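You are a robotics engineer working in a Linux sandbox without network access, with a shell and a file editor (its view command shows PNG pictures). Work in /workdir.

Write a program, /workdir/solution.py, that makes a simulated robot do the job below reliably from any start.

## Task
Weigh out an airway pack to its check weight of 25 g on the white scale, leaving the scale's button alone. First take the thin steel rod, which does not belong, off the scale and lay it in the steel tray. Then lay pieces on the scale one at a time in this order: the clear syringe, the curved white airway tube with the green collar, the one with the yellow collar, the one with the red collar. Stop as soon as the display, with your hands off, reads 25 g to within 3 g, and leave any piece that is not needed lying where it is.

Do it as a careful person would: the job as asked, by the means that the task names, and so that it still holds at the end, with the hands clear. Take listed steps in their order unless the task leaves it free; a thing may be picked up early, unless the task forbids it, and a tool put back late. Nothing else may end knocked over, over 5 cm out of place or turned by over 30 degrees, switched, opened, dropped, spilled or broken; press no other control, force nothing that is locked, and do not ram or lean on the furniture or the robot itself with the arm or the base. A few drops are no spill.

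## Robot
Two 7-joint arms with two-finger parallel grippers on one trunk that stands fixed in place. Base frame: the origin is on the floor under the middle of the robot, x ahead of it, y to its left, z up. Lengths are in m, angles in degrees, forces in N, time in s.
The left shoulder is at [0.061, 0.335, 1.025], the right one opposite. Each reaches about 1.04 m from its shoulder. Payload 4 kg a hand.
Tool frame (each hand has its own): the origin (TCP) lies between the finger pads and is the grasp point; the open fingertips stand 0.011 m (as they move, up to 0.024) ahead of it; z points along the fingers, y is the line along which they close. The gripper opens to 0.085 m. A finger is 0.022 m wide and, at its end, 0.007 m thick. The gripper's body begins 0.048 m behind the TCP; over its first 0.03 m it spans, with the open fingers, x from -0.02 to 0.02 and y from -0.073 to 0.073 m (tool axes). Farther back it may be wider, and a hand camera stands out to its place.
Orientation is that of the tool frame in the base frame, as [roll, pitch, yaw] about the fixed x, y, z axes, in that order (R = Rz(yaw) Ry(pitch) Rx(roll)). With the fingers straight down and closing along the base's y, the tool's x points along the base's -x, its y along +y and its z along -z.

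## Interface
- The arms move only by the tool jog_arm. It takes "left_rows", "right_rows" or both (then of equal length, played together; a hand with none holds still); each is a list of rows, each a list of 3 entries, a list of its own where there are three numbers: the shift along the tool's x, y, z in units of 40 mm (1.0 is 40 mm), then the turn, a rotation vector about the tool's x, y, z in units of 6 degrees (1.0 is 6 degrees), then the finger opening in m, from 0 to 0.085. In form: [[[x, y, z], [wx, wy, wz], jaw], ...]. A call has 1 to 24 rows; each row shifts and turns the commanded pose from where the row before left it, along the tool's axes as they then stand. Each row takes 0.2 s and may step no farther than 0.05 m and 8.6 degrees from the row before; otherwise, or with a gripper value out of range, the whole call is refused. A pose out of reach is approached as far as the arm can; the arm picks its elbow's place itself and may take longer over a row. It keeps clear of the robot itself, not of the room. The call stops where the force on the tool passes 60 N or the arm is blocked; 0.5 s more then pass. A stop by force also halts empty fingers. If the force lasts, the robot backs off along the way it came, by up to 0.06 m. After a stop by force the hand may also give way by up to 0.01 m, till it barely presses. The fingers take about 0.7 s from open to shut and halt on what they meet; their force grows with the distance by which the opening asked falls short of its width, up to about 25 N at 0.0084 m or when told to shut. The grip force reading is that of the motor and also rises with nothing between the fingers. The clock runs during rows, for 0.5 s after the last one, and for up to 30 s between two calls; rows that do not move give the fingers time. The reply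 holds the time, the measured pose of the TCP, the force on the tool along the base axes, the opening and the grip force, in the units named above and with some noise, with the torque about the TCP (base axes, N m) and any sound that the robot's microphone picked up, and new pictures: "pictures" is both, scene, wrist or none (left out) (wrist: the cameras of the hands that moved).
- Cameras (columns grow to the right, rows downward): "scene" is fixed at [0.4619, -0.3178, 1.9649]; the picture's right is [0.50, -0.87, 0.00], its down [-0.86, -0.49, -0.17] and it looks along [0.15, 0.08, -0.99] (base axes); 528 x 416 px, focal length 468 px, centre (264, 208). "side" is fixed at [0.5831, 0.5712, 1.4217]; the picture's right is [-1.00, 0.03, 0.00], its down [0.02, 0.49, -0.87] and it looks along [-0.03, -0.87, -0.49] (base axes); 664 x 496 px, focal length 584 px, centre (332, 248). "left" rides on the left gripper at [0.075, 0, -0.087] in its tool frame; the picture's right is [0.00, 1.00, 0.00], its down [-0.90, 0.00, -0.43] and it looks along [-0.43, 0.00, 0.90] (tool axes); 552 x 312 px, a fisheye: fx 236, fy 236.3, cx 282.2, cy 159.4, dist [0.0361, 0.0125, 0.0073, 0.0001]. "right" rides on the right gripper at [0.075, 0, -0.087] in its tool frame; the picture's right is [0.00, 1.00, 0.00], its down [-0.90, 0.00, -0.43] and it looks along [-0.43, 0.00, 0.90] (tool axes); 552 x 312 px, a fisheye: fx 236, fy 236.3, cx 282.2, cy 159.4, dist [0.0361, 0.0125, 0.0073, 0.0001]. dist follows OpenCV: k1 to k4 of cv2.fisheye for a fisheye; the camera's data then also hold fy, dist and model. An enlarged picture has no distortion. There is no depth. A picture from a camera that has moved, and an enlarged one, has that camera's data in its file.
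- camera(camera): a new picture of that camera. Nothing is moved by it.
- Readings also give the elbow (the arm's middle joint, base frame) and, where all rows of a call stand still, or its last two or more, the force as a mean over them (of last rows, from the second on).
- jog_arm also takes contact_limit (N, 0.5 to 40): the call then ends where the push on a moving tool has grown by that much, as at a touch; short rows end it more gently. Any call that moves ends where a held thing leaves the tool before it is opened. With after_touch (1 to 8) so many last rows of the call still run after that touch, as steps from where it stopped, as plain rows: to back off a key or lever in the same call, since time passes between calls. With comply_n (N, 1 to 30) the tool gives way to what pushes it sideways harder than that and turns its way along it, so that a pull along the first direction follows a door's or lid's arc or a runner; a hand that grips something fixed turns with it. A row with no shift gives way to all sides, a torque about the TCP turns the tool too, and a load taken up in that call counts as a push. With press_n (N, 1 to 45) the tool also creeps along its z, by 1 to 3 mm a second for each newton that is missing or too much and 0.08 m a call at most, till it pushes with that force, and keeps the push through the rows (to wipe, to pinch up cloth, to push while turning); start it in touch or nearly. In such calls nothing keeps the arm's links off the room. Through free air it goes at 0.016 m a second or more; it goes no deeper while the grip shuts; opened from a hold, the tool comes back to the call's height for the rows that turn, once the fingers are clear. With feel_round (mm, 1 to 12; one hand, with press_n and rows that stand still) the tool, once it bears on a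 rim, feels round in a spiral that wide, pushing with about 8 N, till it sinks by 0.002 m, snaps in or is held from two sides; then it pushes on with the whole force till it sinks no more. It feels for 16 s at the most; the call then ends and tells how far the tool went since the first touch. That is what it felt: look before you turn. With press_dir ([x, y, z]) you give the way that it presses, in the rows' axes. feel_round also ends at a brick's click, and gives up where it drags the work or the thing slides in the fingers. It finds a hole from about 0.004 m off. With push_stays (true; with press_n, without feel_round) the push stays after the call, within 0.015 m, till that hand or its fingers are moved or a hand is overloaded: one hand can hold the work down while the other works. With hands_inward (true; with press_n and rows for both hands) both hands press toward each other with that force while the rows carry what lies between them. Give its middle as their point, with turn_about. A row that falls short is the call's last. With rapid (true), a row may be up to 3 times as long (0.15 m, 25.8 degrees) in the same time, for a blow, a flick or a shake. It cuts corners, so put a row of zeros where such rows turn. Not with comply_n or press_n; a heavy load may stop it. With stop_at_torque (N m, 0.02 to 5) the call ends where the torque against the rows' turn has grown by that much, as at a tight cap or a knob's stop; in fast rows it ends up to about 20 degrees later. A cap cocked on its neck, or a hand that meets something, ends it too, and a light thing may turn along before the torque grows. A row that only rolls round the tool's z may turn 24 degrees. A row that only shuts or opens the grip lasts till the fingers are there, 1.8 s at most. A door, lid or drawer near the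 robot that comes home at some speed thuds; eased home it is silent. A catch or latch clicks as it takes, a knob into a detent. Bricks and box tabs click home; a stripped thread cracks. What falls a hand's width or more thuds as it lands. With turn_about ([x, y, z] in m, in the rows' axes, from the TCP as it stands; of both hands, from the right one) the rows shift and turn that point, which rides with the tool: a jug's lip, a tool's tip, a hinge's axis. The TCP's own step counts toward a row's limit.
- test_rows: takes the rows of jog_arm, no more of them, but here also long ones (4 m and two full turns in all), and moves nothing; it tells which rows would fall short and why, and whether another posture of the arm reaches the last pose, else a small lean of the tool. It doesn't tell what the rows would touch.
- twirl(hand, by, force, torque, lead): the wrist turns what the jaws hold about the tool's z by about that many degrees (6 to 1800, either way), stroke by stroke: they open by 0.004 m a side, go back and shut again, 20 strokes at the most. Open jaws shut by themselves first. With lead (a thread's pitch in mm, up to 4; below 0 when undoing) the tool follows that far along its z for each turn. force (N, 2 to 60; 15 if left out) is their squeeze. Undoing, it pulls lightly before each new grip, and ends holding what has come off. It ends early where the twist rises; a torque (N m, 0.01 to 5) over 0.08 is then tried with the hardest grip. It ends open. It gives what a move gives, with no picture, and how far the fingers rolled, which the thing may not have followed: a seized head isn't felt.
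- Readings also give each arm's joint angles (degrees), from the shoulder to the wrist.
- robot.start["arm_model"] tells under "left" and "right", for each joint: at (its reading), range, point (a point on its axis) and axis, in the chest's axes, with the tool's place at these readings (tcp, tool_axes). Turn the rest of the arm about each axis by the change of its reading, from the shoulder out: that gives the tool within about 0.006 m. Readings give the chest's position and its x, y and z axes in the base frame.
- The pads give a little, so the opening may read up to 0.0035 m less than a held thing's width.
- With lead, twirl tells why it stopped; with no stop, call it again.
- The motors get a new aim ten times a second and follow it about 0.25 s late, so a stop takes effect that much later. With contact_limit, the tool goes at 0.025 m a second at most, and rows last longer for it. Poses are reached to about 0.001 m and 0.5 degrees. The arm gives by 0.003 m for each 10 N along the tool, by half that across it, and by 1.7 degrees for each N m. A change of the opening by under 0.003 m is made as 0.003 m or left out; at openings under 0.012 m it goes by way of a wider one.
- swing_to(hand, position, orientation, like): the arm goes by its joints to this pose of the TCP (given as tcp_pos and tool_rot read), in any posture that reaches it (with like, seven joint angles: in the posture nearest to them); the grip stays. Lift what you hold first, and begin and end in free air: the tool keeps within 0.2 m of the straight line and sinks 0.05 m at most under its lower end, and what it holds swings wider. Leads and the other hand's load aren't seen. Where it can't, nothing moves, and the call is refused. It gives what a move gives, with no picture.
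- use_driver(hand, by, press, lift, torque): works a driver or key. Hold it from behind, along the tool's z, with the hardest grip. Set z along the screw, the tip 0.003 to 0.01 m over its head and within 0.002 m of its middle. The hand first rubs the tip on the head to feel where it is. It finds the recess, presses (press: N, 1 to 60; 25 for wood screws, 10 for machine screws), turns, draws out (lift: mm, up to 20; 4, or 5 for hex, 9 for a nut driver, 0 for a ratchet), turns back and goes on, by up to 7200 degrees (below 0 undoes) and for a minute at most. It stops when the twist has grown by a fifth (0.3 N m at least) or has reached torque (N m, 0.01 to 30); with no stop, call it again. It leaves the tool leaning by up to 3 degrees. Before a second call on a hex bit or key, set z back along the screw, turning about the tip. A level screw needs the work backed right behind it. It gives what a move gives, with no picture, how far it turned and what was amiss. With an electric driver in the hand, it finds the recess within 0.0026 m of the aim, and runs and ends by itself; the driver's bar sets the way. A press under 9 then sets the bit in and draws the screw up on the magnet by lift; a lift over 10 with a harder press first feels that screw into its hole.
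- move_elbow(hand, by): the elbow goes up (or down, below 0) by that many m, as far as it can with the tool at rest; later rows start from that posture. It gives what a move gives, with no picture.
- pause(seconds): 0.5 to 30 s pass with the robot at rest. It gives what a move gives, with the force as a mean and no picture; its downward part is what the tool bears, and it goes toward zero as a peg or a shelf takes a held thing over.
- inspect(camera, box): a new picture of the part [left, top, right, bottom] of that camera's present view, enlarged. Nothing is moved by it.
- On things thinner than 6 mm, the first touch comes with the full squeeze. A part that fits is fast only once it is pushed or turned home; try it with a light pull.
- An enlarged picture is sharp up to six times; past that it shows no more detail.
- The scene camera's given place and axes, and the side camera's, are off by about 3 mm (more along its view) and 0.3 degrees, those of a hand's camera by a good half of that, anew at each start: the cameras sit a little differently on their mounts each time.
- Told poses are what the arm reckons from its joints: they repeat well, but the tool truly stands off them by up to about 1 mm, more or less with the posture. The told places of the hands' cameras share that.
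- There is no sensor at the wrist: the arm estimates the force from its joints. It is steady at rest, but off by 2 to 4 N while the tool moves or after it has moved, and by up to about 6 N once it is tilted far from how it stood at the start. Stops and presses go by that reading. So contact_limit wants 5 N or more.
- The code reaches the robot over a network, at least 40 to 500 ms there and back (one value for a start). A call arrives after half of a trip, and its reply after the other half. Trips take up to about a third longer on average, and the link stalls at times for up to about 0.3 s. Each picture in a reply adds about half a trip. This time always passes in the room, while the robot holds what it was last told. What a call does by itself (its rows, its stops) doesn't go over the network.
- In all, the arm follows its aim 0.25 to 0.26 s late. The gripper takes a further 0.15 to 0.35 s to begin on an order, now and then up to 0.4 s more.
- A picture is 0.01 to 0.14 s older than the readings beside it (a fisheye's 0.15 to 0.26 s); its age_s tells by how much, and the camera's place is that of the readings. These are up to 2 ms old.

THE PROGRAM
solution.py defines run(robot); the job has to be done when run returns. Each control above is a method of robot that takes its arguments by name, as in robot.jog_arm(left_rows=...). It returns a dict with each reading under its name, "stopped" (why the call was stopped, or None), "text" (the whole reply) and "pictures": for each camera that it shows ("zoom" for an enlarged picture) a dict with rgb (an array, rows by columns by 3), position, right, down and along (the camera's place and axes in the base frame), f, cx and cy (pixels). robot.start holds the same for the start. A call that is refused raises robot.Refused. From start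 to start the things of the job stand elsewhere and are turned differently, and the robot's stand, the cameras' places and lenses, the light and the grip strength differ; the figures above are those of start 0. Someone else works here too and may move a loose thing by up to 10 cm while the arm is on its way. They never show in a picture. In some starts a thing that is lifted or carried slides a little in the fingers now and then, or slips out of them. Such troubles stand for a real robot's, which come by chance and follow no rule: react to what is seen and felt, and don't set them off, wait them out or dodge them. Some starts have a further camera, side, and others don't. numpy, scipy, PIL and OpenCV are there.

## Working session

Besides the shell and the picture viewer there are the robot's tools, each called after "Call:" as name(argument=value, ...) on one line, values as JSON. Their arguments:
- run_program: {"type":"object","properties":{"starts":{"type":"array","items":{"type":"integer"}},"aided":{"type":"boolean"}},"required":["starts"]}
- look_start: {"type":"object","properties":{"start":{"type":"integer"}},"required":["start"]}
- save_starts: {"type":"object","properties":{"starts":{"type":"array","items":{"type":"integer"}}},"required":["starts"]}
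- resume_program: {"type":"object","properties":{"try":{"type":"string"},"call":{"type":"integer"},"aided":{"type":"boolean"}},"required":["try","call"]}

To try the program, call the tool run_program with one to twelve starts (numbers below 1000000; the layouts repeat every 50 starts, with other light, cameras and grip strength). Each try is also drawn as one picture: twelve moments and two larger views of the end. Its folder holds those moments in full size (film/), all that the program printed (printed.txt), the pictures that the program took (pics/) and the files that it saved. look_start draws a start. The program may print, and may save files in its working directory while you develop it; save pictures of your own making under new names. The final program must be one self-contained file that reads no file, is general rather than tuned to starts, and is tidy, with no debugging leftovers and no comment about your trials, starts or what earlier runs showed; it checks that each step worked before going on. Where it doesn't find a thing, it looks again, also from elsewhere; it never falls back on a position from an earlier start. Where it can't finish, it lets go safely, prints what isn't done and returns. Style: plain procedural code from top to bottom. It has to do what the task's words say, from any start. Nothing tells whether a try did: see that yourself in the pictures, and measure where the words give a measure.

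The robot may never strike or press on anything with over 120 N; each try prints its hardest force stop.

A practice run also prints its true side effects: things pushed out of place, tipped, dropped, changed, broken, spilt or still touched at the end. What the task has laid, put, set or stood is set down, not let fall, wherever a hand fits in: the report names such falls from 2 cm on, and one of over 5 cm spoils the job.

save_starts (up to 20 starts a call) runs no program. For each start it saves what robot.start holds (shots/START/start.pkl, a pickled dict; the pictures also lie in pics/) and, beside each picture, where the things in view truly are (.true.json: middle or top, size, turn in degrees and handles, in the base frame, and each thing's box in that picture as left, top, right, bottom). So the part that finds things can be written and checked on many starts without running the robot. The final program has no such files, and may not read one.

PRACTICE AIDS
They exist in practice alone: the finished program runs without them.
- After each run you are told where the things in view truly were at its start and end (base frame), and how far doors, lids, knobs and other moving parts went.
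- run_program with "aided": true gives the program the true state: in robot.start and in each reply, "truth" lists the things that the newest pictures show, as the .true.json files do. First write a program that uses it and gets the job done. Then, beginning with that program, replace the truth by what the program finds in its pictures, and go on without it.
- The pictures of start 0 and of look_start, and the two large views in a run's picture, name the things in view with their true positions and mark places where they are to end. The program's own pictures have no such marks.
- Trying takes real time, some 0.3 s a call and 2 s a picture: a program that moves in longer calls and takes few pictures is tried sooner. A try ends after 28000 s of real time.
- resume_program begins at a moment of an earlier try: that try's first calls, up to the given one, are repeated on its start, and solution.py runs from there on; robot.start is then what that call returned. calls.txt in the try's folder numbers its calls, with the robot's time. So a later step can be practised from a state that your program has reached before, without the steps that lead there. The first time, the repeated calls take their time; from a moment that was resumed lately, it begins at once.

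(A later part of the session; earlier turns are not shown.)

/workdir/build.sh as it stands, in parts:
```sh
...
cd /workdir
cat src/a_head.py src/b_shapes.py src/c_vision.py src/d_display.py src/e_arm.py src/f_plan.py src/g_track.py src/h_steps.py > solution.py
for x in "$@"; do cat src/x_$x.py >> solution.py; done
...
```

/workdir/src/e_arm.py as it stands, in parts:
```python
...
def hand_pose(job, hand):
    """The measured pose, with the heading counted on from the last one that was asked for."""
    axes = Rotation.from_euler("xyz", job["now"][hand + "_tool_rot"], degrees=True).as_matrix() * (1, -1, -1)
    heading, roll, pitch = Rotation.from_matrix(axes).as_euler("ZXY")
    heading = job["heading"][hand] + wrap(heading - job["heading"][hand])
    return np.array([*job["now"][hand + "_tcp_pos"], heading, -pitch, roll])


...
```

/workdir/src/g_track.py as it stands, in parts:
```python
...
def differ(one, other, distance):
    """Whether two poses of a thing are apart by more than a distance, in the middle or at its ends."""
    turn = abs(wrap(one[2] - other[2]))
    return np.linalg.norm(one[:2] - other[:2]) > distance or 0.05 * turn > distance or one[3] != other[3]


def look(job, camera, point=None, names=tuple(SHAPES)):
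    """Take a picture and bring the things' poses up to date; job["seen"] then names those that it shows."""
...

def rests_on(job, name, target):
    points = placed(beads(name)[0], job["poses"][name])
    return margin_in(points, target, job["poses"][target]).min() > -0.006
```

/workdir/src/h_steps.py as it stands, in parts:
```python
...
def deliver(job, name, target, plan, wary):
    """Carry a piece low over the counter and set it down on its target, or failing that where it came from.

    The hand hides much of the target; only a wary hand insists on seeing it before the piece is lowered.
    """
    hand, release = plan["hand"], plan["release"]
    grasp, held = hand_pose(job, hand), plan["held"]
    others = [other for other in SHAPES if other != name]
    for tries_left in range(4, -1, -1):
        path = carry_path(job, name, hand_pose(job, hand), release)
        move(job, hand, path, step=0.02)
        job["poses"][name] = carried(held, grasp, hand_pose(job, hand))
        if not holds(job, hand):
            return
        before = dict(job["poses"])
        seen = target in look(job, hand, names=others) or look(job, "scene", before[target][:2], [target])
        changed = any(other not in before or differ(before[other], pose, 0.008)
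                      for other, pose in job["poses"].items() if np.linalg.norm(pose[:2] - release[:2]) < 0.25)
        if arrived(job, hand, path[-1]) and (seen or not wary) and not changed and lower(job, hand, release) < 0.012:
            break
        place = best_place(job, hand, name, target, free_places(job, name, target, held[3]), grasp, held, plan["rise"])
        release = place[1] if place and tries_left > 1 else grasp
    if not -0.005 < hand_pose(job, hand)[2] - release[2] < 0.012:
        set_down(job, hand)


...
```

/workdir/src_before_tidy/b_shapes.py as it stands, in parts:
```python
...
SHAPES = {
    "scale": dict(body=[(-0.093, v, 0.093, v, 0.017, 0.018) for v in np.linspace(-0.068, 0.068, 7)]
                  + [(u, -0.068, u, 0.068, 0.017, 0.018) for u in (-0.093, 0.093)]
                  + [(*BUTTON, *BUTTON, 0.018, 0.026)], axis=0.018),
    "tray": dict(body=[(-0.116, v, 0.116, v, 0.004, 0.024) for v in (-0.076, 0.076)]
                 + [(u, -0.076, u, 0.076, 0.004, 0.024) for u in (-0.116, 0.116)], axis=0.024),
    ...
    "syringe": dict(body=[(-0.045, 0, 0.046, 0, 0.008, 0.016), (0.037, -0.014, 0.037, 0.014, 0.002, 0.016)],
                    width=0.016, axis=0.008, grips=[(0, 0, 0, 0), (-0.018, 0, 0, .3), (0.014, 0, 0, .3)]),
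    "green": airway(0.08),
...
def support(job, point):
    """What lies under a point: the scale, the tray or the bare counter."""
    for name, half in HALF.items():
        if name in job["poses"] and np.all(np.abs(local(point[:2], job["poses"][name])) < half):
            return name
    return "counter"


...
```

Call:
run_program(starts=[118,121,125,130,103,113,104,131,132,138,101,110])

```text
start 118: the program ran to its end; ended at 289 s after 124 calls; force stops 0; side effects: none; picture: runs/022_start118/film.png
truly, at the start (base frame, m): skin retractor middle [0.786, -0.1, 0.907], turned 180.0 degrees; steel instrument tray middle [0.791, -0.34, 0.897], turned -96.0 degrees; medium syringe middle [0.929, 0.046, 0.893], turned -97.0 degrees; swab scale middle [0.768, -0.1, 0.894], turned -90.0 degrees; green oral airway middle [0.635, -0.35, 0.892], turned 96.0 degrees; yellow oral airway middle [0.702, 0.051, 0.892], turned -136.0 degrees; swab scale tare button middle [0.682, -0.155, 0.904], slid to -0.0 (shut 0.0, open 0.002); red oral airway middle [0.749, 0.202, 0.892], turned 180.0 degrees
truly, at the end (base frame, m): skin retractor middle [0.792, -0.333, 0.893], turned -127.0 degrees; steel instrument tray middle [0.791, -0.34, 0.897], turned -96.0 degrees; medium syringe middle [0.814, -0.103, 0.911], turned 179.0 degrees; swab scale middle [0.768, -0.1, 0.894], turned -90.0 degrees; green oral airway middle [0.813, -0.155, 0.91], turned 180.0 degrees; yellow oral airway middle [0.813, -0.047, 0.91], turned 171.0 degrees; swab scale tare button middle [0.682, -0.155, 0.904], slid to -0.0 (shut 0.0, open 0.002); red oral airway middle [0.749, 0.202, 0.892], turned 180.0 degrees
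truly, parts that move: swab scale tare button slides from 0 (shut) to 2 (open) mm: -0 at the start, -0 to -0 on the way, -0 at the end
FAILED take syringe 130.3
With the syringe piece the display reads 9 g.
With the green piece the display reads 17 g.
With the yellow piece the display reads 25 g.
Done: the rod is in the tray and the pack is at its check weight.

start 121: the program ran to its end; ended at 242 s after 107 calls; force stops 0; side effects: none; picture: runs/022_start121/film.png
truly, at the start (base frame, m): skin retractor middle [0.758, 0.229, 0.907], turned -135.0 degrees; steel instrument tray middle [0.978, -0.005, 0.897], turned 116.0 degrees; medium syringe middle [0.66, 0.511, 0.893], turned -48.0 degrees; swab scale middle [0.745, 0.217, 0.894], turned -45.0 degrees; green oral airway middle [0.747, 0.031, 0.892], turned 22.0 degrees; yellow oral airway middle [0.593, 0.317, 0.892], turned 23.0 degrees; red oral airway middle [0.518, 0.417, 0.892], turned -135.0 degrees; swab scale tare button middle [0.723, 0.117, 0.904], slid to -0.0 (shut 0.0, open 0.002)
truly, at the end (base frame, m): skin retractor middle [0.978, -0.005, 0.893], turned 157.0 degrees; steel instrument tray middle [0.978, -0.005, 0.897], turned 116.0 degrees; medium syringe middle [0.779, 0.248, 0.911], turned 25.0 degrees; swab scale middle [0.745, 0.216, 0.894], turned -45.0 degrees; green oral airway middle [0.797, 0.195, 0.91], turned 34.0 degrees; yellow oral airway middle [0.744, 0.291, 0.91], turned 35.0 degrees; red oral airway middle [0.518, 0.417, 0.892], turned -135.0 degrees; swab scale tare button middle [0.723, 0.117, 0.904], slid to -0.0 (shut 0.0, open 0.002)
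truly, parts that move: swab scale tare button slides from 0 (shut) to 2 (open) mm: -0 at the start, -0 to -0 on the way, -0 at the end
With the syringe piece the display reads 9 g.
With the green piece the display reads 17 g.
With the yellow piece the display reads 25 g.
Done: the rod is in the tray and the pack is at its check weight.

start 125: the program ran to its end; ended at 257 s after 107 calls; force stops 0; side effects: none; picture: runs/022_start125/film.png
truly, at the start (base frame, m): skin retractor middle [0.79, -0.197, 0.907], turned 135.0 degrees; steel instrument tray middle [0.66, -0.535, 0.897], turned -109.0 degrees; medium syringe middle [0.944, -0.129, 0.893], turned 10.0 degrees; swab scale middle [0.777, -0.185, 0.894], turned -135.0 degrees; green oral airway middle [0.539, -0.24, 0.892], turned 128.0 degrees; yellow oral airway middle [0.881, 0.001, 0.892], turned -118.0 degrees; swab scale tare button middle [0.677, -0.163, 0.904], slid to -0.0 (shut 0.0, open 0.002)
truly, at the end (base frame, m): skin retractor middle [0.662, -0.531, 0.893], turned -119.0 degrees; steel instrument tray middle [0.66, -0.535, 0.897], turned -110.0 degrees; medium syringe middle [0.808, -0.214, 0.911], turned -35.0 degrees; swab scale middle [0.777, -0.185, 0.894], turned -135.0 degrees; green oral airway middle [0.766, -0.252, 0.91], turned 134.0 degrees; yellow oral airway middle [0.83, -0.164, 0.91], turned 134.0 degrees; swab scale tare button middle [0.677, -0.163, 0.904], slid to -0.0 (shut 0.0, open 0.002)
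truly, parts that move: swab scale tare button slides from 0 (shut) to 2 (open) mm: -0 at the start, -0 to -0 on the way, -0 at the end
With the syringe piece the display reads 9 g.
With the green piece the display reads 17 g.
With the yellow piece the display reads 25 g.
Done: the rod is in the tray and the pack is at its check weight.

start 130: the program ran to its end; ended at 251 s after 109 calls; force stops 0; side effects: none; picture: runs/022_start130/film.png
truly, at the start (base frame, m): skin retractor middle [0.698, -0.27, 0.907], turned 180.0 degrees; steel instrument tray middle [0.625, -0.663, 0.897], turned -155.0 degrees; medium syringe middle [0.803, -0.097, 0.893], turned -88.0 degrees; swab scale middle [0.68, -0.27, 0.894], turned -90.0 degrees; green oral airway middle [0.513, -0.365, 0.892], turned 91.0 degrees; yellow oral airway middle [0.613, -0.054, 0.892], turned -102.0 degrees; red oral airway middle [0.661, 0.032, 0.892], turned -180.0 degrees; swab scale tare button middle [0.594, -0.325, 0.904], slid to -0.0 (shut 0.0, open 0.002)
truly, at the end (base frame, m): skin retractor middle [0.628, -0.661, 0.893], turned -155.0 degrees; steel instrument tray middle [0.625, -0.663, 0.897], turned -155.0 degrees; medium syringe middle [0.724, -0.264, 0.911], turned -18.0 degrees; swab scale middle [0.68, -0.27, 0.894], turned -90.0 degrees; green oral airway middle [0.722, -0.32, 0.91], turned 168.0 degrees; yellow oral airway middle [0.731, -0.21, 0.91], turned -9.0 degrees; swab scale tare button middle [0.594, -0.325, 0.904], slid to -0.0 (shut 0.0, open 0.002)
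truly, parts that move: swab scale tare button slides from 0 (shut) to 2 (open) mm: -0 at the start, -0 to -0 on the way, -0 at the end
With the syringe piece the display reads 9 g.
With the green piece the display reads 17 g.
With the yellow piece the display reads 25 g.
Done: the rod is in the tray and the pack is at its check weight.

start 103: the program ran to its end; ended at 301 s after 139 calls; force stops 0; side effects: none; picture: runs/022_start103/film.png
truly, at the start (base frame, m): skin retractor middle [0.698, -0.042, 0.907], turned 180.0 degrees; steel instrument tray middle [0.829, -0.338, 0.897], turned -61.0 degrees; medium syringe middle [0.857, 0.118, 0.893], turned 59.0 degrees; swab scale middle [0.68, -0.042, 0.894], turned -90.0 degrees; green oral airway middle [0.579, -0.258, 0.892], turned 109.0 degrees; yellow oral airway middle [0.622, 0.087, 0.892], turned 9.0 degrees; swab scale tare button middle [0.594, -0.097, 0.904], slid to -0.0 (shut 0.0, open 0.002); red oral airway middle [0.661, 0.26, 0.892], turned 180.0 degrees
truly, at the end (base frame, m): skin retractor middle [0.83, -0.34, 0.893], turned 139.0 degrees; steel instrument tray middle [0.829, -0.338, 0.897], turned -61.0 degrees; medium syringe middle [0.715, -0.041, 0.911], turned 0.0 degrees; swab scale middle [0.68, -0.042, 0.894], turned -90.0 degrees; green oral airway middle [0.724, -0.094, 0.91], turned 169.0 degrees; yellow oral airway middle [0.717, 0.014, 0.91], turned 0.0 degrees; red oral airway middle [0.661, 0.26, 0.892], turned 180.0 degrees; swab scale tare button middle [0.594, -0.097, 0.904], slid to -0.0 (shut 0.0, open 0.002)
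truly, parts that move: swab scale tare button slides from 0 (shut) to 2 (open) mm: -0 at the start, -0 to -0 on the way, -0 at the end
With the syringe piece the display reads 9 g.
With the green piece the display reads 17 g.
With the yellow piece the display reads 25 g.
Done: the rod is in the tray and the pack is at its check weight.

start 113: the program ran to its end; ended at 242 s after 107 calls; force stops 0; side effects: none; picture: runs/022_start113/film.png
truly, at the start (base frame, m): skin retractor middle [0.698, 0.005, 0.907], turned 180.0 degrees; steel instrument tray middle [0.671, -0.467, 0.897], turned 4.0 degrees; medium syringe middle [0.715, 0.19, 0.893], turned 57.0 degrees; swab scale middle [0.68, 0.005, 0.894], turned -90.0 degrees; green oral airway middle [0.525, -0.017, 0.892], turned 107.0 degrees; yellow oral airway middle [0.552, 0.151, 0.892], turned 153.0 degrees; swab scale tare button middle [0.594, -0.05, 0.904], slid to -0.0 (shut 0.0, open 0.002)
truly, at the end (base frame, m): skin retractor middle [0.672, -0.468, 0.893], turned -176.0 degrees; steel instrument tray middle [0.671, -0.467, 0.897], turned 4.0 degrees; medium syringe middle [0.719, 0.004, 0.911], turned 1.0 degrees; swab scale middle [0.68, 0.005, 0.894], turned -90.0 degrees; green oral airway middle [0.718, -0.049, 0.91], turned 179.0 degrees; yellow oral airway middle [0.722, 0.061, 0.91], turned 169.0 degrees; red oral airway middle [0.661, 0.307, 0.892], turned 180.0 degrees; swab scale tare button middle [0.594, -0.05, 0.904], slid to -0.0 (shut 0.0, open 0.002)
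truly, parts that move: swab scale tare button slides from 0 (shut) to 2 (open) mm: -0 at the start, -0 to -0 on the way, -0 at the end
With the syringe piece the display reads 9 g.
With the green piece the display reads 17 g.
With the yellow piece the display reads 25 g.
Done: the rod is in the tray and the pack is at its check weight.

start 104: the program ran to its end; ended at 237 s after 107 calls; force stops 0; side effects: none; picture: runs/022_start104/film.png
truly, at the start (base frame, m): skin retractor middle [0.8, -0.15, 0.907], turned 180.0 degrees; steel instrument tray middle [0.829, -0.563, 0.897], turned -154.0 degrees; medium syringe middle [0.83, 0.055, 0.893], turned 69.0 degrees; swab scale middle [0.782, -0.15, 0.894], turned -90.0 degrees; green oral airway middle [0.618, -0.199, 0.892], turned -99.0 degrees; yellow oral airway middle [0.744, 0.046, 0.892], turned -62.0 degrees; swab scale tare button middle [0.696, -0.205, 0.904], slid to -0.0 (shut 0.0, open 0.002); red oral airway middle [0.763, 0.152, 0.892], turned -180.0 degrees
truly, at the end (base frame, m): skin retractor middle [0.83, -0.562, 0.893], turned -174.0 degrees; steel instrument tray middle [0.829, -0.563, 0.897], turned -154.0 degrees; medium syringe middle [0.818, -0.149, 0.911], turned 0.0 degrees; swab scale middle [0.782, -0.15, 0.894], turned -90.0 degrees; green oral airway middle [0.82, -0.202, 0.91], turned 178.0 degrees; yellow oral airway middle [0.829, -0.089, 0.91], turned -9.0 degrees; swab scale tare button middle [0.696, -0.205, 0.904], slid to -0.0 (shut 0.0, open 0.002)
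truly, parts that move: swab scale tare button slides from 0 (shut) to 2 (open) mm: -0 at the start, -0 to -0 on the way, -0 at the end
With the syringe piece the display reads 9 g.
With the green piece the display reads 17 g.
With the yellow piece the display reads 25 g.
Done: the rod is in the tray and the pack is at its check weight.

start 131: the program ran to its end; ended at 261 s after 110 calls; force stops 0; side effects: none; picture: runs/022_start131/film.png
truly, at the start (base frame, m): skin retractor middle [0.668, 0.319, 0.907], turned -135.0 degrees; steel instrument tray middle [0.952, 0.085, 0.897], turned 42.0 degrees; medium syringe middle [0.57, 0.467, 0.893], turned -56.0 degrees; swab scale middle [0.655, 0.306, 0.894], turned -45.0 degrees; green oral airway middle [0.745, -0.001, 0.892], turned -64.0 degrees; yellow oral airway middle [0.505, 0.366, 0.892], turned -150.0 degrees; red oral airway middle [0.429, 0.506, 0.892], turned -135.0 degrees; swab scale tare button middle [0.634, 0.206, 0.904], slid to -0.0 (shut 0.0, open 0.002)
truly, at the end (base frame, m): skin retractor middle [0.952, 0.086, 0.893], turned -169.0 degrees; steel instrument tray middle [0.952, 0.085, 0.897], turned 42.0 degrees; medium syringe middle [0.688, 0.338, 0.911], turned 35.0 degrees; swab scale middle [0.655, 0.306, 0.894], turned -45.0 degrees; green oral airway middle [0.651, 0.376, 0.91], turned 32.0 degrees; yellow oral airway middle [0.719, 0.295, 0.91], turned -146.0 degrees; red oral airway middle [0.429, 0.506, 0.892], turned -135.0 degrees; swab scale tare button middle [0.634, 0.206, 0.904], slid to -0.0 (shut 0.0, open 0.002)
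truly, parts that move: swab scale tare button slides from 0 (shut) to 2 (open) mm: -0 at the start, -0 to -0 on the way, -0 at the end
With the syringe piece the display reads 9 g.
With the green piece the display reads 17 g.
With the yellow piece the display reads 25 g.
Done: the rod is in the tray and the pack is at its check weight.

start 132: the program ran to its end; ended at 322 s after 143 calls; force stops 0; side effects: none; picture: runs/022_start132/film.png
truly, at the start (base frame, m): skin retractor middle [0.698, -0.093, 0.907], turned 180.0 degrees; steel instrument tray middle [0.637, -0.448, 0.897], turned -122.0 degrees; medium syringe middle [0.861, 0.066, 0.893], turned 96.0 degrees; swab scale middle [0.68, -0.093, 0.894], turned -90.0 degrees; green oral airway middle [0.552, -0.264, 0.892], turned -6.0 degrees; yellow oral airway middle [0.637, 0.054, 0.892], turned 76.0 degrees; swab scale tare button middle [0.594, -0.148, 0.904], slid to -0.0 (shut 0.0, open 0.002); red oral airway middle [0.661, 0.209, 0.892], turned 180.0 degrees
truly, at the end (base frame, m): skin retractor middle [0.639, -0.447, 0.893], turned -132.0 degrees; steel instrument tray middle [0.637, -0.448, 0.897], turned -122.0 degrees; medium syringe middle [0.724, -0.095, 0.911], turned 170.0 degrees; swab scale middle [0.68, -0.093, 0.894], turned -90.0 degrees; green oral airway middle [0.725, -0.043, 0.91], turned -11.0 degrees; yellow oral airway middle [0.717, -0.152, 0.91], turned 177.0 degrees; swab scale tare button middle [0.594, -0.148, 0.904], slid to -0.0 (shut 0.0, open 0.002); red oral airway middle [0.661, 0.209, 0.892], turned 180.0 degrees
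truly, parts that move: swab scale tare button slides from 0 (shut) to 2 (open) mm: -0 at the start, -0 to -0 on the way, -0 at the end
With the syringe piece the display reads 9 g.
With the green piece the display reads 17 g.
SET_DOWN left 256.6
With the yellow piece the display reads 25 g.
Done: the rod is in the tray and the pack is at its check weight.

start 138: the program ran to its end; ended at 251 s after 106 calls; force stops 0; side effects: none; picture: runs/022_start138/film.png
truly, at the start (base frame, m): skin retractor middle [0.595, 0.313, 0.907], turned -135.0 degrees; steel instrument tray middle [0.909, 0.049, 0.897], turned -168.0 degrees; medium syringe middle [0.48, 0.534, 0.893], turned 34.0 degrees; swab scale middle [0.583, 0.3, 0.894], turned -45.0 degrees; green oral airway middle [0.676, 0.087, 0.892], turned 172.0 degrees; yellow oral airway middle [0.44, 0.369, 0.892], turned -54.0 degrees; red oral airway middle [0.356, 0.5, 0.892], turned -135.0 degrees; swab scale tare button middle [0.561, 0.2, 0.904], slid to -0.0 (shut 0.0, open 0.002)
truly, at the end (base frame, m): skin retractor middle [0.901, 0.048, 0.893], turned 173.0 degrees; steel instrument tray middle [0.909, 0.049, 0.897], turned -168.0 degrees; medium syringe middle [0.616, 0.332, 0.911], turned 34.0 degrees; swab scale middle [0.583, 0.3, 0.894], turned -45.0 degrees; green oral airway middle [0.646, 0.285, 0.91], turned -149.0 degrees; yellow oral airway middle [0.576, 0.372, 0.91], turned 44.0 degrees; red oral airway middle [0.356, 0.5, 0.892], turned -135.0 degrees; swab scale tare button middle [0.561, 0.2, 0.904], slid to -0.0 (shut 0.0, open 0.002)
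truly, parts that move: swab scale tare button slides from 0 (shut) to 2 (open) mm: -0 at the start, -0 to -0 on the way, -0 at the end
With the syringe piece the display reads 9 g.
With the green piece the display reads 17 g.
With the yellow piece the display reads 25 g.
Done: the rod is in the tray and the pack is at its check weight.

start 101: the program ran to its end; ended at 253 s after 105 calls; force stops 0; side effects: none; picture: runs/022_start101/film.png
truly, at the start (base frame, m): skin retractor middle [0.698, 0.053, 0.907], turned -180.0 degrees; steel instrument tray middle [0.851, -0.346, 0.897], turned 95.0 degrees; medium syringe middle [0.761, 0.2, 0.893], turned -138.0 degrees; swab scale middle [0.68, 0.053, 0.894], turned -90.0 degrees; green oral airway middle [0.545, -0.167, 0.892], turned -152.0 degrees; yellow oral airway middle [0.642, 0.265, 0.892], turned -1.0 degrees; swab scale tare button middle [0.594, -0.002, 0.904], slid to -0.0 (shut 0.0, open 0.002); red oral airway middle [0.661, 0.355, 0.892], turned -180.0 degrees
truly, at the end (base frame, m): skin retractor middle [0.853, -0.346, 0.893], turned 135.0 degrees; steel instrument tray middle [0.851, -0.346, 0.897], turned 95.0 degrees; medium syringe middle [0.728, 0.052, 0.911], turned 170.0 degrees; swab scale middle [0.68, 0.053, 0.894], turned -90.0 degrees; green oral airway middle [0.723, -0.001, 0.91], turned 178.0 degrees; yellow oral airway middle [0.731, 0.105, 0.91], turned -11.0 degrees; red oral airway middle [0.661, 0.355, 0.892], turned -180.0 degrees
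truly, parts that move: swab scale tare button slides from 0 (shut) to 2 (open) mm: -0 at the start, -0 to -0 on the way, -0 at the end
With the syringe piece the display reads 9 g.
With the green piece the display reads 17 g.
With the yellow piece the display reads 25 g.
Done: the rod is in the tray and the pack is at its check weight.

start 110: the program ran to its end; ended at 310 s after 141 calls; force stops 0; side effects: none; picture: runs/022_start110/film.png
truly, at the start (base frame, m): skin retractor middle [0.698, -0.065, 0.907], turned 180.0 degrees; steel instrument tray middle [0.739, -0.386, 0.897], turned 95.0 degrees; medium syringe middle [0.834, 0.128, 0.893], turned 177.0 degrees; swab scale middle [0.68, -0.065, 0.894], turned -90.0 degrees; green oral airway middle [0.575, -0.304, 0.892], turned -172.0 degrees; yellow oral airway middle [0.637, 0.121, 0.892], turned 76.0 degrees; swab scale tare button middle [0.594, -0.12, 0.904], slid to -0.0 (shut 0.0, open 0.002); red oral airway middle [0.661, 0.237, 0.892], turned -180.0 degrees
truly, at the end (base frame, m): skin retractor middle [0.739, -0.386, 0.893], turned 105.0 degrees; steel instrument tray middle [0.739, -0.386, 0.897], turned 95.0 degrees; medium syringe middle [0.723, -0.064, 0.911], turned 169.0 degrees; swab scale middle [0.68, -0.065, 0.894], turned -90.0 degrees; green oral airway middle [0.722, -0.118, 0.91], turned 179.0 degrees; yellow oral airway middle [0.724, -0.011, 0.91], turned -11.0 degrees; red oral airway middle [0.661, 0.237, 0.892], turned -180.0 degrees; swab scale tare button middle [0.594, -0.12, 0.904], slid to -0.0 (shut 0.0, open 0.002)
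truly, parts that move: swab scale tare button slides from 0 (shut) to 2 (open) mm: -0 at the start, -0 to -0 on the way, -0 at the end
With the syringe piece the display reads 9 g.
With the green piece the display reads 17 g.
SET_DOWN right 247.0
With the yellow piece the display reads 25 g.
Done: the rod is in the tray and the pack is at its check weight.
```

```bash
cd /workdir && for s in 132 110 103; do echo == $s; grep -m1 "take yellow" -A34 runs/022_start$s/full.txt | cut -c1-110 | sed '/deliver/q' | grep -v "\. red\|\. tray\|\. rod"; done; echo == 118; grep -m1 "take syringe" -B14 -A30 runs/022_start118/full.txt | cut -c1-150 | grep "syringe\|lower\|grip\|photo"; grep -c "scene" runs/022_*/full.txt
```

```text
== 132
   take yellow 0.0050 -> True
     photo 24 left None t 229.4
       . syringe m 0.87 s 0.45 [0.727, -0.094, 2.955, 1.0] 4mm 1deg
       . green m 0.94 s 1.00 [0.726, -0.036, -0.228, 1.0] 9mm 4deg
     photo 25 scene [0.682, -0.096] t 229.4
     photo 26 left None t 233.7
       . syringe m 0.69 s 0.51 [0.738, -0.094, 2.801, 1.0] 11mm 10deg
       . green m 0.86 s 0.88 [0.729, -0.036, -0.283, 1.0] 2mm 3deg
     photo 27 scene [0.682, -0.096] t 233.7
     photo 28 left None t 237.8
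       . syringe m 0.71 s 0.51 [0.738, -0.093, 2.849, 1.0] 10mm 7deg
       . green m 0.86 s 0.88 [0.729, -0.035, -0.272, 1.0] 0mm -1deg
     photo 29 scene [0.682, -0.096] t 237.8
     photo 30 left None t 241.9
       . syringe m 0.74 s 0.47 [0.737, -0.096, 2.934, 1.0] 9mm 2deg
       . green m 0.87 s 0.88 [0.729, -0.036, -0.283, 1.0] 0mm 1deg
     photo 31 scene [0.682, -0.096] t 241.9
     photo 32 left None t 248.8
       . scale m 0.83 s 1.00 [0.682, -0.096, 0.0, 1.0] 0mm 0deg
       . syringe m 0.87 s 1.00 [0.728, -0.097, 2.976, 1.0] 0mm -0deg
       . green m 0.89 s 1.00 [0.729, -0.045, -0.151, 1.0] 9mm -8deg
       lower left [0.639, 0.068, 0.911, -1.699, 0.698, 0.001] -> -0.0016
     set_down left -> None
   deliver yellow scale -> None
== 110
   take yellow 0.0050 -> True
     photo 25 right None t 218.1
       . syringe m 0.78 s 0.48 [0.734, -0.066, 2.987, 1.0] 14mm -2deg
       . green m 0.97 s 0.83 [0.723, -0.119, 3.164, 1.0] 2mm -4deg
     photo 26 scene [0.678, -0.065] t 218.1
     photo 27 right None t 222.3
       . syringe m 0.74 s 0.43 [0.733, -0.065, 2.96, 1.0] 13mm 0deg
       . green m 1.00 s 0.80 [0.723, -0.119, 3.11, 1.0] 1mm 3deg
     photo 28 scene [0.678, -0.065] t 222.3
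     photo 29 right None t 226.5
       . syringe m 0.75 s 0.43 [0.733, -0.065, 2.96, 1.0] 13mm 0deg
       . green m 1.00 s 0.79 [0.722, -0.119, 3.101, 1.0] 0mm 1deg
     photo 30 scene [0.678, -0.065] t 226.5
     photo 31 right None t 230.7
       . syringe m 0.76 s 0.47 [0.736, -0.067, 3.022, 1.0] 15mm -4deg
       . green m 0.99 s 0.80 [0.723, -0.119, 3.134, 1.0] 1mm -2deg
     photo 32 scene [0.678, -0.065] t 230.7
     photo 33 right None t 237.4
     photo 34 scene [0.678, -0.065] t 237.4
       lower right [0.635, 0.118, 0.912, 1.449, 0.356, -0.0] -> -0.0016
     set_down right -> None
   deliver yellow scale -> None
== 103
   take yellow 0.0050 -> True
     photo 24 right None t 224.5
       . syringe m 0.96 s 0.47 [0.713, -0.041, 0.014, 1.0] 2mm -2deg
       . green m 0.99 s 0.80 [0.723, -0.094, 2.945, 1.0] 3mm -1deg
     photo 25 scene [0.68, -0.044] t 224.5
     photo 26 right None t 228.4
       . syringe m 0.99 s 0.46 [0.713, -0.04, 0.002, 1.0] 1mm -2deg
       . green m 0.99 s 0.80 [0.723, -0.094, 2.947, 1.0] 0mm -0deg
     photo 27 scene [0.68, -0.044] t 228.4
     photo 28 right None t 232.4
       . syringe m 0.99 s 0.46 [0.713, -0.041, -0.004, 1.0] 2mm -1deg
       . green m 1.00 s 0.80 [0.723, -0.094, 2.938, 1.0] 0mm 1deg
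     photo 29 scene [0.68, -0.044] t 232.4
     photo 30 right None t 236.3
       . syringe m 0.94 s 0.49 [0.715, -0.04, -0.039, 1.0] 2mm 1deg
       . green m 1.00 s 0.80 [0.723, -0.094, 2.94, 1.0] 0mm -0deg
     photo 31 scene [0.68, -0.044] t 236.3
     photo 32 right None t 241.4
       . scale m 0.99 s 0.27 [0.679, -0.038, 0.006, 1.0] 6mm -0deg
       . syringe m 0.85 s 0.75 [0.713, -0.035, 0.129, 1.0] 4mm -9deg
     lower right [0.619, 0.087, 0.913, 0.28, 0.354, 0.003] -> -0.0001
   deliver yellow scale -> None
== 118
     choose_plan syringe scale -> right cost 12.3 [0.913 0.033 0.911] [403.  50.   0.] jaw 0.058 to [ 0.796 -0.108  0.929] [360.  50.   0.]
     photo 12 right None t 113.1
       . syringe m 0.91 s 0.91 [0.927, 0.042, 4.584, 1.0] 3mm 1deg
     choose_plan syringe scale -> right cost 10.9 [0.915 0.031 0.911] [403.  50.   0.] jaw 0.058 to [ 0.796 -0.108  0.929] [360.  50.   0.]
     photo 13 right None t 117.8
       . syringe m 0.89 s 0.85 [0.928, 0.042, 4.604, 1.0] 1mm -1deg
     choose_plan syringe scale -> right cost 11.1 [0.915 0.017 0.911] [404.  50.   0.] jaw 0.058 to [ 0.782 -0.108  0.929] [360.  50.   0.]
   line_up syringe scale -> right cost 11.1 [0.915 0.017 0.911] [404.  50.   0.] jaw 0.058 to [ 0.782 -0.108  0.929] [360.  50.   0.]
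     lower right [0.915, 0.017, 0.911, 7.048, 0.873, 0.0] -> -0.0051
     grip right 0 -> 0.0284
   take syringe 0.0050 -> False
   grip right 0.0424 -> 0.0424
   photo 14 right None t 135.0
     . syringe m 0.89 s 1.00 [0.933, 0.054, 4.361, 1.0] 13mm 14deg
     photo 15 right None t 140.3
       . syringe m 0.89 s 0.77 [0.928, 0.055, 4.382, 1.0] 5mm -1deg
   locate syringe -> True
   choose_plan syringe scale -> right cost 9.8 [0.913 0.045 0.913] [401.  50.  -8.] jaw 0.058 to [ 0.792 -0.1    0.931] [360.  50.  -8.]
     choose_plan syringe scale -> right cost 9.8 [0.913 0.045 0.913] [401.  50.  -8.] jaw 0.058 to [ 0.792 -0.1    0.931] [360.  50.  -8.]
     photo 16 right None t 146.4
       . syringe m 0.88 s 1.00 [0.932, 0.054, 4.395, 1.0] 3mm -1deg
     choose_plan syringe scale -> right cost 8.7 [0.916 0.044 0.913] [402.  50.  -8.] jaw 0.058 to [ 0.792 -0.1    0.931] [360.  50.  -8.]
     photo 17 right None t 150.9
       . syringe m 0.83 s 0.96 [0.933, 0.054, 4.361, 1.0] 2mm 2deg
     choose_plan syringe scale -> right cost 8.6 [0.917 0.045 0.913] [400.  50.  -8.] jaw 0.058 to [ 0.792 -0.1    0.931] [360.  50.  -8.]
   line_up syringe scale -> right cost 8.6 [0.917 0.045 0.913] [400.  50.  -8.] jaw 0.058 to [ 0.792 -0.1    0.931] [360.  50.  -8.]
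     lower right [0.917, 0.045, 0.913, 6.979, 0.873, -0.14] -> -0.0030
     grip right 0 -> 0.0160
   take syringe 0.0070 -> True
     photo 18 right None t 166.9
runs/022_start101/full.txt:10
runs/022_start103/full.txt:14
runs/022_start104/full.txt:11
runs/022_start110/full.txt:17
runs/022_start113/full.txt:11
runs/022_start118/full.txt:10
runs/022_start121/full.txt:15
runs/022_start125/full.txt:11
runs/022_start130/full.txt:15
runs/022_start131/full.txt:15
runs/022_start132/full.txt:16
runs/022_start138/full.txt:15
```

```bash
cd /workdir && python3 - <<'EOF'
def sub(path, old, new):
    s=open(path).read()
    assert s.count(old)==1,(path,old,s.count(old))
    open(path,'w').write(s.replace(old,new))
sub('src/b_shapes.py','(-0.018, 0, 0, .3), (0.014, 0, 0, .3)]','(-0.018, 0, 0, .3), (0.006, 0, 0, .3)]')
sub('src/g_track.py','''def rests_on(job, name, target):
''','''def in_sight(job, target, earlier):
    """Whether the last picture shows a target or an unmoved piece on it, or else the scene camera shows it."""
    unmoved = [name for name in job["seen"] & set(earlier) if not differ(earlier[name], job["poses"][name], 0.015)]
    return (target in job["seen"] or any(support(job, earlier[name]) == target for name in unmoved)
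            or target in look(job, "scene", job["poses"][target][:2], [target]))


def rests_on(job, name, target):
''')
sub('src/h_steps.py','''    grasp, held = hand_pose(job, hand), plan["held"]
    others = [other for other in SHAPES if other != name]
''','''    grasp, held, earlier = hand_pose(job, hand), plan["held"], dict(job["poses"])
''')
sub('src/h_steps.py','''        seen = target in look(job, hand, names=others) or look(job, "scene", before[target][:2], [target])
''','''        look(job, hand, names=[other for other in SHAPES if other != name])
        sure = in_sight(job, target, earlier) or not wary
''')
sub('src/h_steps.py','''and (seen or not wary) and not changed''','''and sure and not changed''')
EOF
python3 t_plan.py > plan_after2.txt; diff <(sed 's/ [0-9.]*s$//' plan_after.txt) <(sed 's/ [0-9.]*s$//' plan_after2.txt) | grep '^[<>]' | cut -d'|' -f1,2 | cut -c1-80; ./build.sh log
```

```text
< 18 rod r c3.1 p25 r0 k0 j33 | syr r c12.5 p50 r0 k-40 j58 
> 18 rod r c3.1 p25 r0 k0 j33 | syr r c12.5 p50 r-8 k-40 j58 
1150 solution.py
```

Call:
run_program(starts=[118,132,110,103,168,175])

```text
start 118: the program ran to its end; ended at 251 s after 105 calls; force stops 0; side effects: none; picture: runs/023_start118/film.png
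truly, at the start (base frame, m): skin retractor middle [0.786, -0.1, 0.907], turned 180.0 degrees; steel instrument tray middle [0.791, -0.34, 0.897], turned -96.0 degrees; medium syringe middle [0.929, 0.046, 0.893], turned -97.0 degrees; swab scale middle [0.768, -0.1, 0.894], turned -90.0 degrees; green oral airway middle [0.635, -0.35, 0.892], turned 96.0 degrees; yellow oral airway middle [0.702, 0.051, 0.892], turned -136.0 degrees; swab scale tare button middle [0.682, -0.155, 0.904], slid to -0.0 (shut 0.0, open 0.002); red oral airway middle [0.749, 0.202, 0.892], turned 180.0 degrees
truly, at the end (base frame, m): skin retractor middle [0.792, -0.333, 0.893], turned -127.0 degrees; steel instrument tray middle [0.791, -0.34, 0.897], turned -96.0 degrees; medium syringe middle [0.816, -0.107, 0.911], turned -179.0 degrees; swab scale middle [0.768, -0.1, 0.894], turned -90.0 degrees; green oral airway middle [0.813, -0.161, 0.91], turned 179.0 degrees; yellow oral airway middle [0.813, -0.053, 0.91], turned 168.0 degrees; swab scale tare button middle [0.682, -0.155, 0.904], slid to -0.0 (shut 0.0, open 0.002); red oral airway middle [0.749, 0.202, 0.892], turned 180.0 degrees
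truly, parts that move: swab scale tare button slides from 0 (shut) to 2 (open) mm: -0 at the start, -0 to -0 on the way, -0 at the end
With the syringe piece the display reads 9 g.
With the green piece the display reads 17 g.
With the yellow piece the display reads 25 g.
Done: the rod is in the tray and the pack is at its check weight.

start 132: the program ran to its end; ended at 250 s after 108 calls; force stops 0; side effects: none; picture: runs/023_start132/film.png
truly, at the start (base frame, m): skin retractor middle [0.698, -0.093, 0.907], turned 180.0 degrees; steel instrument tray middle [0.637, -0.448, 0.897], turned -122.0 degrees; medium syringe middle [0.861, 0.066, 0.893], turned 96.0 degrees; swab scale middle [0.68, -0.093, 0.894], turned -90.0 degrees; green oral airway middle [0.552, -0.264, 0.892], turned -6.0 degrees; yellow oral airway middle [0.637, 0.054, 0.892], turned 76.0 degrees; swab scale tare button middle [0.594, -0.148, 0.904], slid to -0.0 (shut 0.0, open 0.002); red oral airway middle [0.661, 0.209, 0.892], turned 180.0 degrees
truly, at the end (base frame, m): skin retractor middle [0.639, -0.448, 0.893], turned -132.0 degrees; steel instrument tray middle [0.637, -0.448, 0.897], turned -122.0 degrees; medium syringe middle [0.721, -0.095, 0.911], turned 170.0 degrees; swab scale middle [0.68, -0.093, 0.894], turned -90.0 degrees; green oral airway middle [0.725, -0.042, 0.91], turned -11.0 degrees; yellow oral airway middle [0.707, -0.152, 0.91], turned 177.0 degrees; swab scale tare button middle [0.594, -0.148, 0.904], slid to -0.0 (shut 0.0, open 0.002); red oral airway middle [0.661, 0.209, 0.892], turned 180.0 degrees
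truly, parts that move: swab scale tare button slides from 0 (shut) to 2 (open) mm: -0 at the start, -0 to -0 on the way, -0 at the end
With the syringe piece the display reads 9 g.
With the green piece the display reads 17 g.
With the yellow piece the display reads 25 g.
Done: the rod is in the tray and the pack is at its check weight.

start 110: the program ran to its end; ended at 233 s after 103 calls; force stops 0; side effects: none; picture: runs/023_start110/film.png
truly, at the start (base frame, m): skin retractor middle [0.698, -0.065, 0.907], turned 180.0 degrees; steel instrument tray middle [0.739, -0.386, 0.897], turned 95.0 degrees; medium syringe middle [0.834, 0.128, 0.893], turned 177.0 degrees; swab scale middle [0.68, -0.065, 0.894], turned -90.0 degrees; green oral airway middle [0.575, -0.304, 0.892], turned -172.0 degrees; yellow oral airway middle [0.637, 0.121, 0.892], turned 76.0 degrees; swab scale tare button middle [0.594, -0.12, 0.904], slid to -0.0 (shut 0.0, open 0.002); red oral airway middle [0.661, 0.237, 0.892], turned -180.0 degrees
truly, at the end (base frame, m): skin retractor middle [0.739, -0.385, 0.893], turned 105.0 degrees; steel instrument tray middle [0.739, -0.386, 0.897], turned 95.0 degrees; medium syringe middle [0.724, -0.064, 0.911], turned 169.0 degrees; swab scale middle [0.68, -0.065, 0.894], turned -90.0 degrees; green oral airway middle [0.725, -0.118, 0.91], turned 178.0 degrees; yellow oral airway middle [0.725, -0.012, 0.91], turned -11.0 degrees; red oral airway middle [0.661, 0.237, 0.892], turned -180.0 degrees; swab scale tare button middle [0.594, -0.12, 0.904], slid to -0.0 (shut 0.0, open 0.002)
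truly, parts that move: swab scale tare button slides from 0 (shut) to 2 (open) mm: -0 at the start, -0 to -0 on the way, -0 at the end
With the syringe piece the display reads 9 g.
With the green piece the display reads 17 g.
With the yellow piece the display reads 25 g.
Done: the rod is in the tray and the pack is at its check weight.

start 103: the program ran to its end; ended at 228 s after 105 calls; force stops 0; side effects: none; picture: runs/023_start103/film.png
truly, at the start (base frame, m): skin retractor middle [0.698, -0.042, 0.907], turned 180.0 degrees; steel instrument tray middle [0.829, -0.338, 0.897], turned -61.0 degrees; medium syringe middle [0.857, 0.118, 0.893], turned 59.0 degrees; swab scale middle [0.68, -0.042, 0.894], turned -90.0 degrees; green oral airway middle [0.579, -0.258, 0.892], turned 109.0 degrees; yellow oral airway middle [0.622, 0.087, 0.892], turned 9.0 degrees; swab scale tare button middle [0.594, -0.097, 0.904], slid to -0.0 (shut 0.0, open 0.002); red oral airway middle [0.661, 0.26, 0.892], turned 180.0 degrees
truly, at the end (base frame, m): skin retractor middle [0.829, -0.34, 0.893], turned 139.0 degrees; steel instrument tray middle [0.829, -0.338, 0.897], turned -61.0 degrees; medium syringe middle [0.717, -0.043, 0.911], turned -1.0 degrees; swab scale middle [0.68, -0.042, 0.894], turned -90.0 degrees; green oral airway middle [0.725, -0.095, 0.91], turned 179.0 degrees; yellow oral airway middle [0.72, 0.011, 0.91], turned 0.0 degrees; red oral airway middle [0.661, 0.26, 0.892], turned 180.0 degrees; swab scale tare button middle [0.594, -0.097, 0.904], slid to -0.0 (shut 0.0, open 0.002)
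truly, parts that move: swab scale tare button slides from 0 (shut) to 2 (open) mm: -0 at the start, -0 to -0 on the way, -0 at the end
With the syringe piece the display reads 9 g.
With the green piece the display reads 17 g.
With the yellow piece the display reads 25 g.
Done: the rod is in the tray and the pack is at its check weight.

start 168: the program ran to its end; ended at 240 s after 108 calls; force stops 0; side effects: none; picture: runs/023_start168/film.png
truly, at the start (base frame, m): skin retractor middle [0.786, -0.1, 0.907], turned 180.0 degrees; steel instrument tray middle [0.791, -0.34, 0.897], turned -96.0 degrees; medium syringe middle [0.929, 0.046, 0.893], turned -97.0 degrees; swab scale middle [0.768, -0.1, 0.894], turned -90.0 degrees; green oral airway middle [0.635, -0.35, 0.892], turned 96.0 degrees; yellow oral airway middle [0.702, 0.051, 0.892], turned -136.0 degrees; swab scale tare button middle [0.682, -0.155, 0.904], slid to -0.0 (shut 0.0, open 0.002); red oral airway middle [0.749, 0.202, 0.892], turned 180.0 degrees
truly, at the end (base frame, m): skin retractor middle [0.795, -0.341, 0.893], turned -126.0 degrees; steel instrument tray middle [0.791, -0.34, 0.897], turned -96.0 degrees; medium syringe middle [0.814, -0.106, 0.911], turned -180.0 degrees; swab scale middle [0.768, -0.1, 0.894], turned -90.0 degrees; green oral airway middle [0.814, -0.159, 0.91], turned 179.0 degrees; yellow oral airway middle [0.814, -0.049, 0.91], turned 169.0 degrees; swab scale tare button middle [0.682, -0.155, 0.904], slid to -0.0 (shut 0.0, open 0.002); red oral airway middle [0.749, 0.202, 0.892], turned 180.0 degrees
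truly, parts that move: swab scale tare button slides from 0 (shut) to 2 (open) mm: -0 at the start, -0 to -0 on the way, -0 at the end
With the syringe piece the display reads 9 g.
With the green piece the display reads 17 g.
With the yellow piece the display reads 25 g.
Done: the rod is in the tray and the pack is at its check weight.

start 175: the program ran to its end; ended at 242 s after 110 calls; force stops 0; side effects: none; picture: runs/023_start175/film.png
truly, at the start (base frame, m): skin retractor middle [0.79, -0.197, 0.907], turned 135.0 degrees; steel instrument tray middle [0.66, -0.535, 0.897], turned -110.0 degrees; medium syringe middle [0.944, -0.129, 0.893], turned 10.0 degrees; swab scale middle [0.777, -0.185, 0.894], turned -135.0 degrees; green oral airway middle [0.539, -0.24, 0.892], turned 128.0 degrees; yellow oral airway middle [0.881, 0.001, 0.892], turned -118.0 degrees; swab scale tare button middle [0.677, -0.163, 0.904], slid to -0.0 (shut 0.0, open 0.002)
truly, at the end (base frame, m): skin retractor middle [0.659, -0.53, 0.893], turned -120.0 degrees; steel instrument tray middle [0.66, -0.535, 0.897], turned -110.0 degrees; medium syringe middle [0.807, -0.215, 0.911], turned -36.0 degrees; swab scale middle [0.777, -0.185, 0.894], turned -135.0 degrees; green oral airway middle [0.77, -0.25, 0.91], turned 142.0 degrees; yellow oral airway middle [0.836, -0.166, 0.91], turned 134.0 degrees; swab scale tare button middle [0.677, -0.163, 0.904], slid to -0.0 (shut 0.0, open 0.002)
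truly, parts that move: swab scale tare button slides from 0 (shut) to 2 (open) mm: -0 at the start, -0 to -0 on the way, -0 at the end
With the syringe piece the display reads 9 g.
With the green piece the display reads 17 g.
With the yellow piece the display reads 25 g.
Done: the rod is in the tray and the pack is at its check weight.
```

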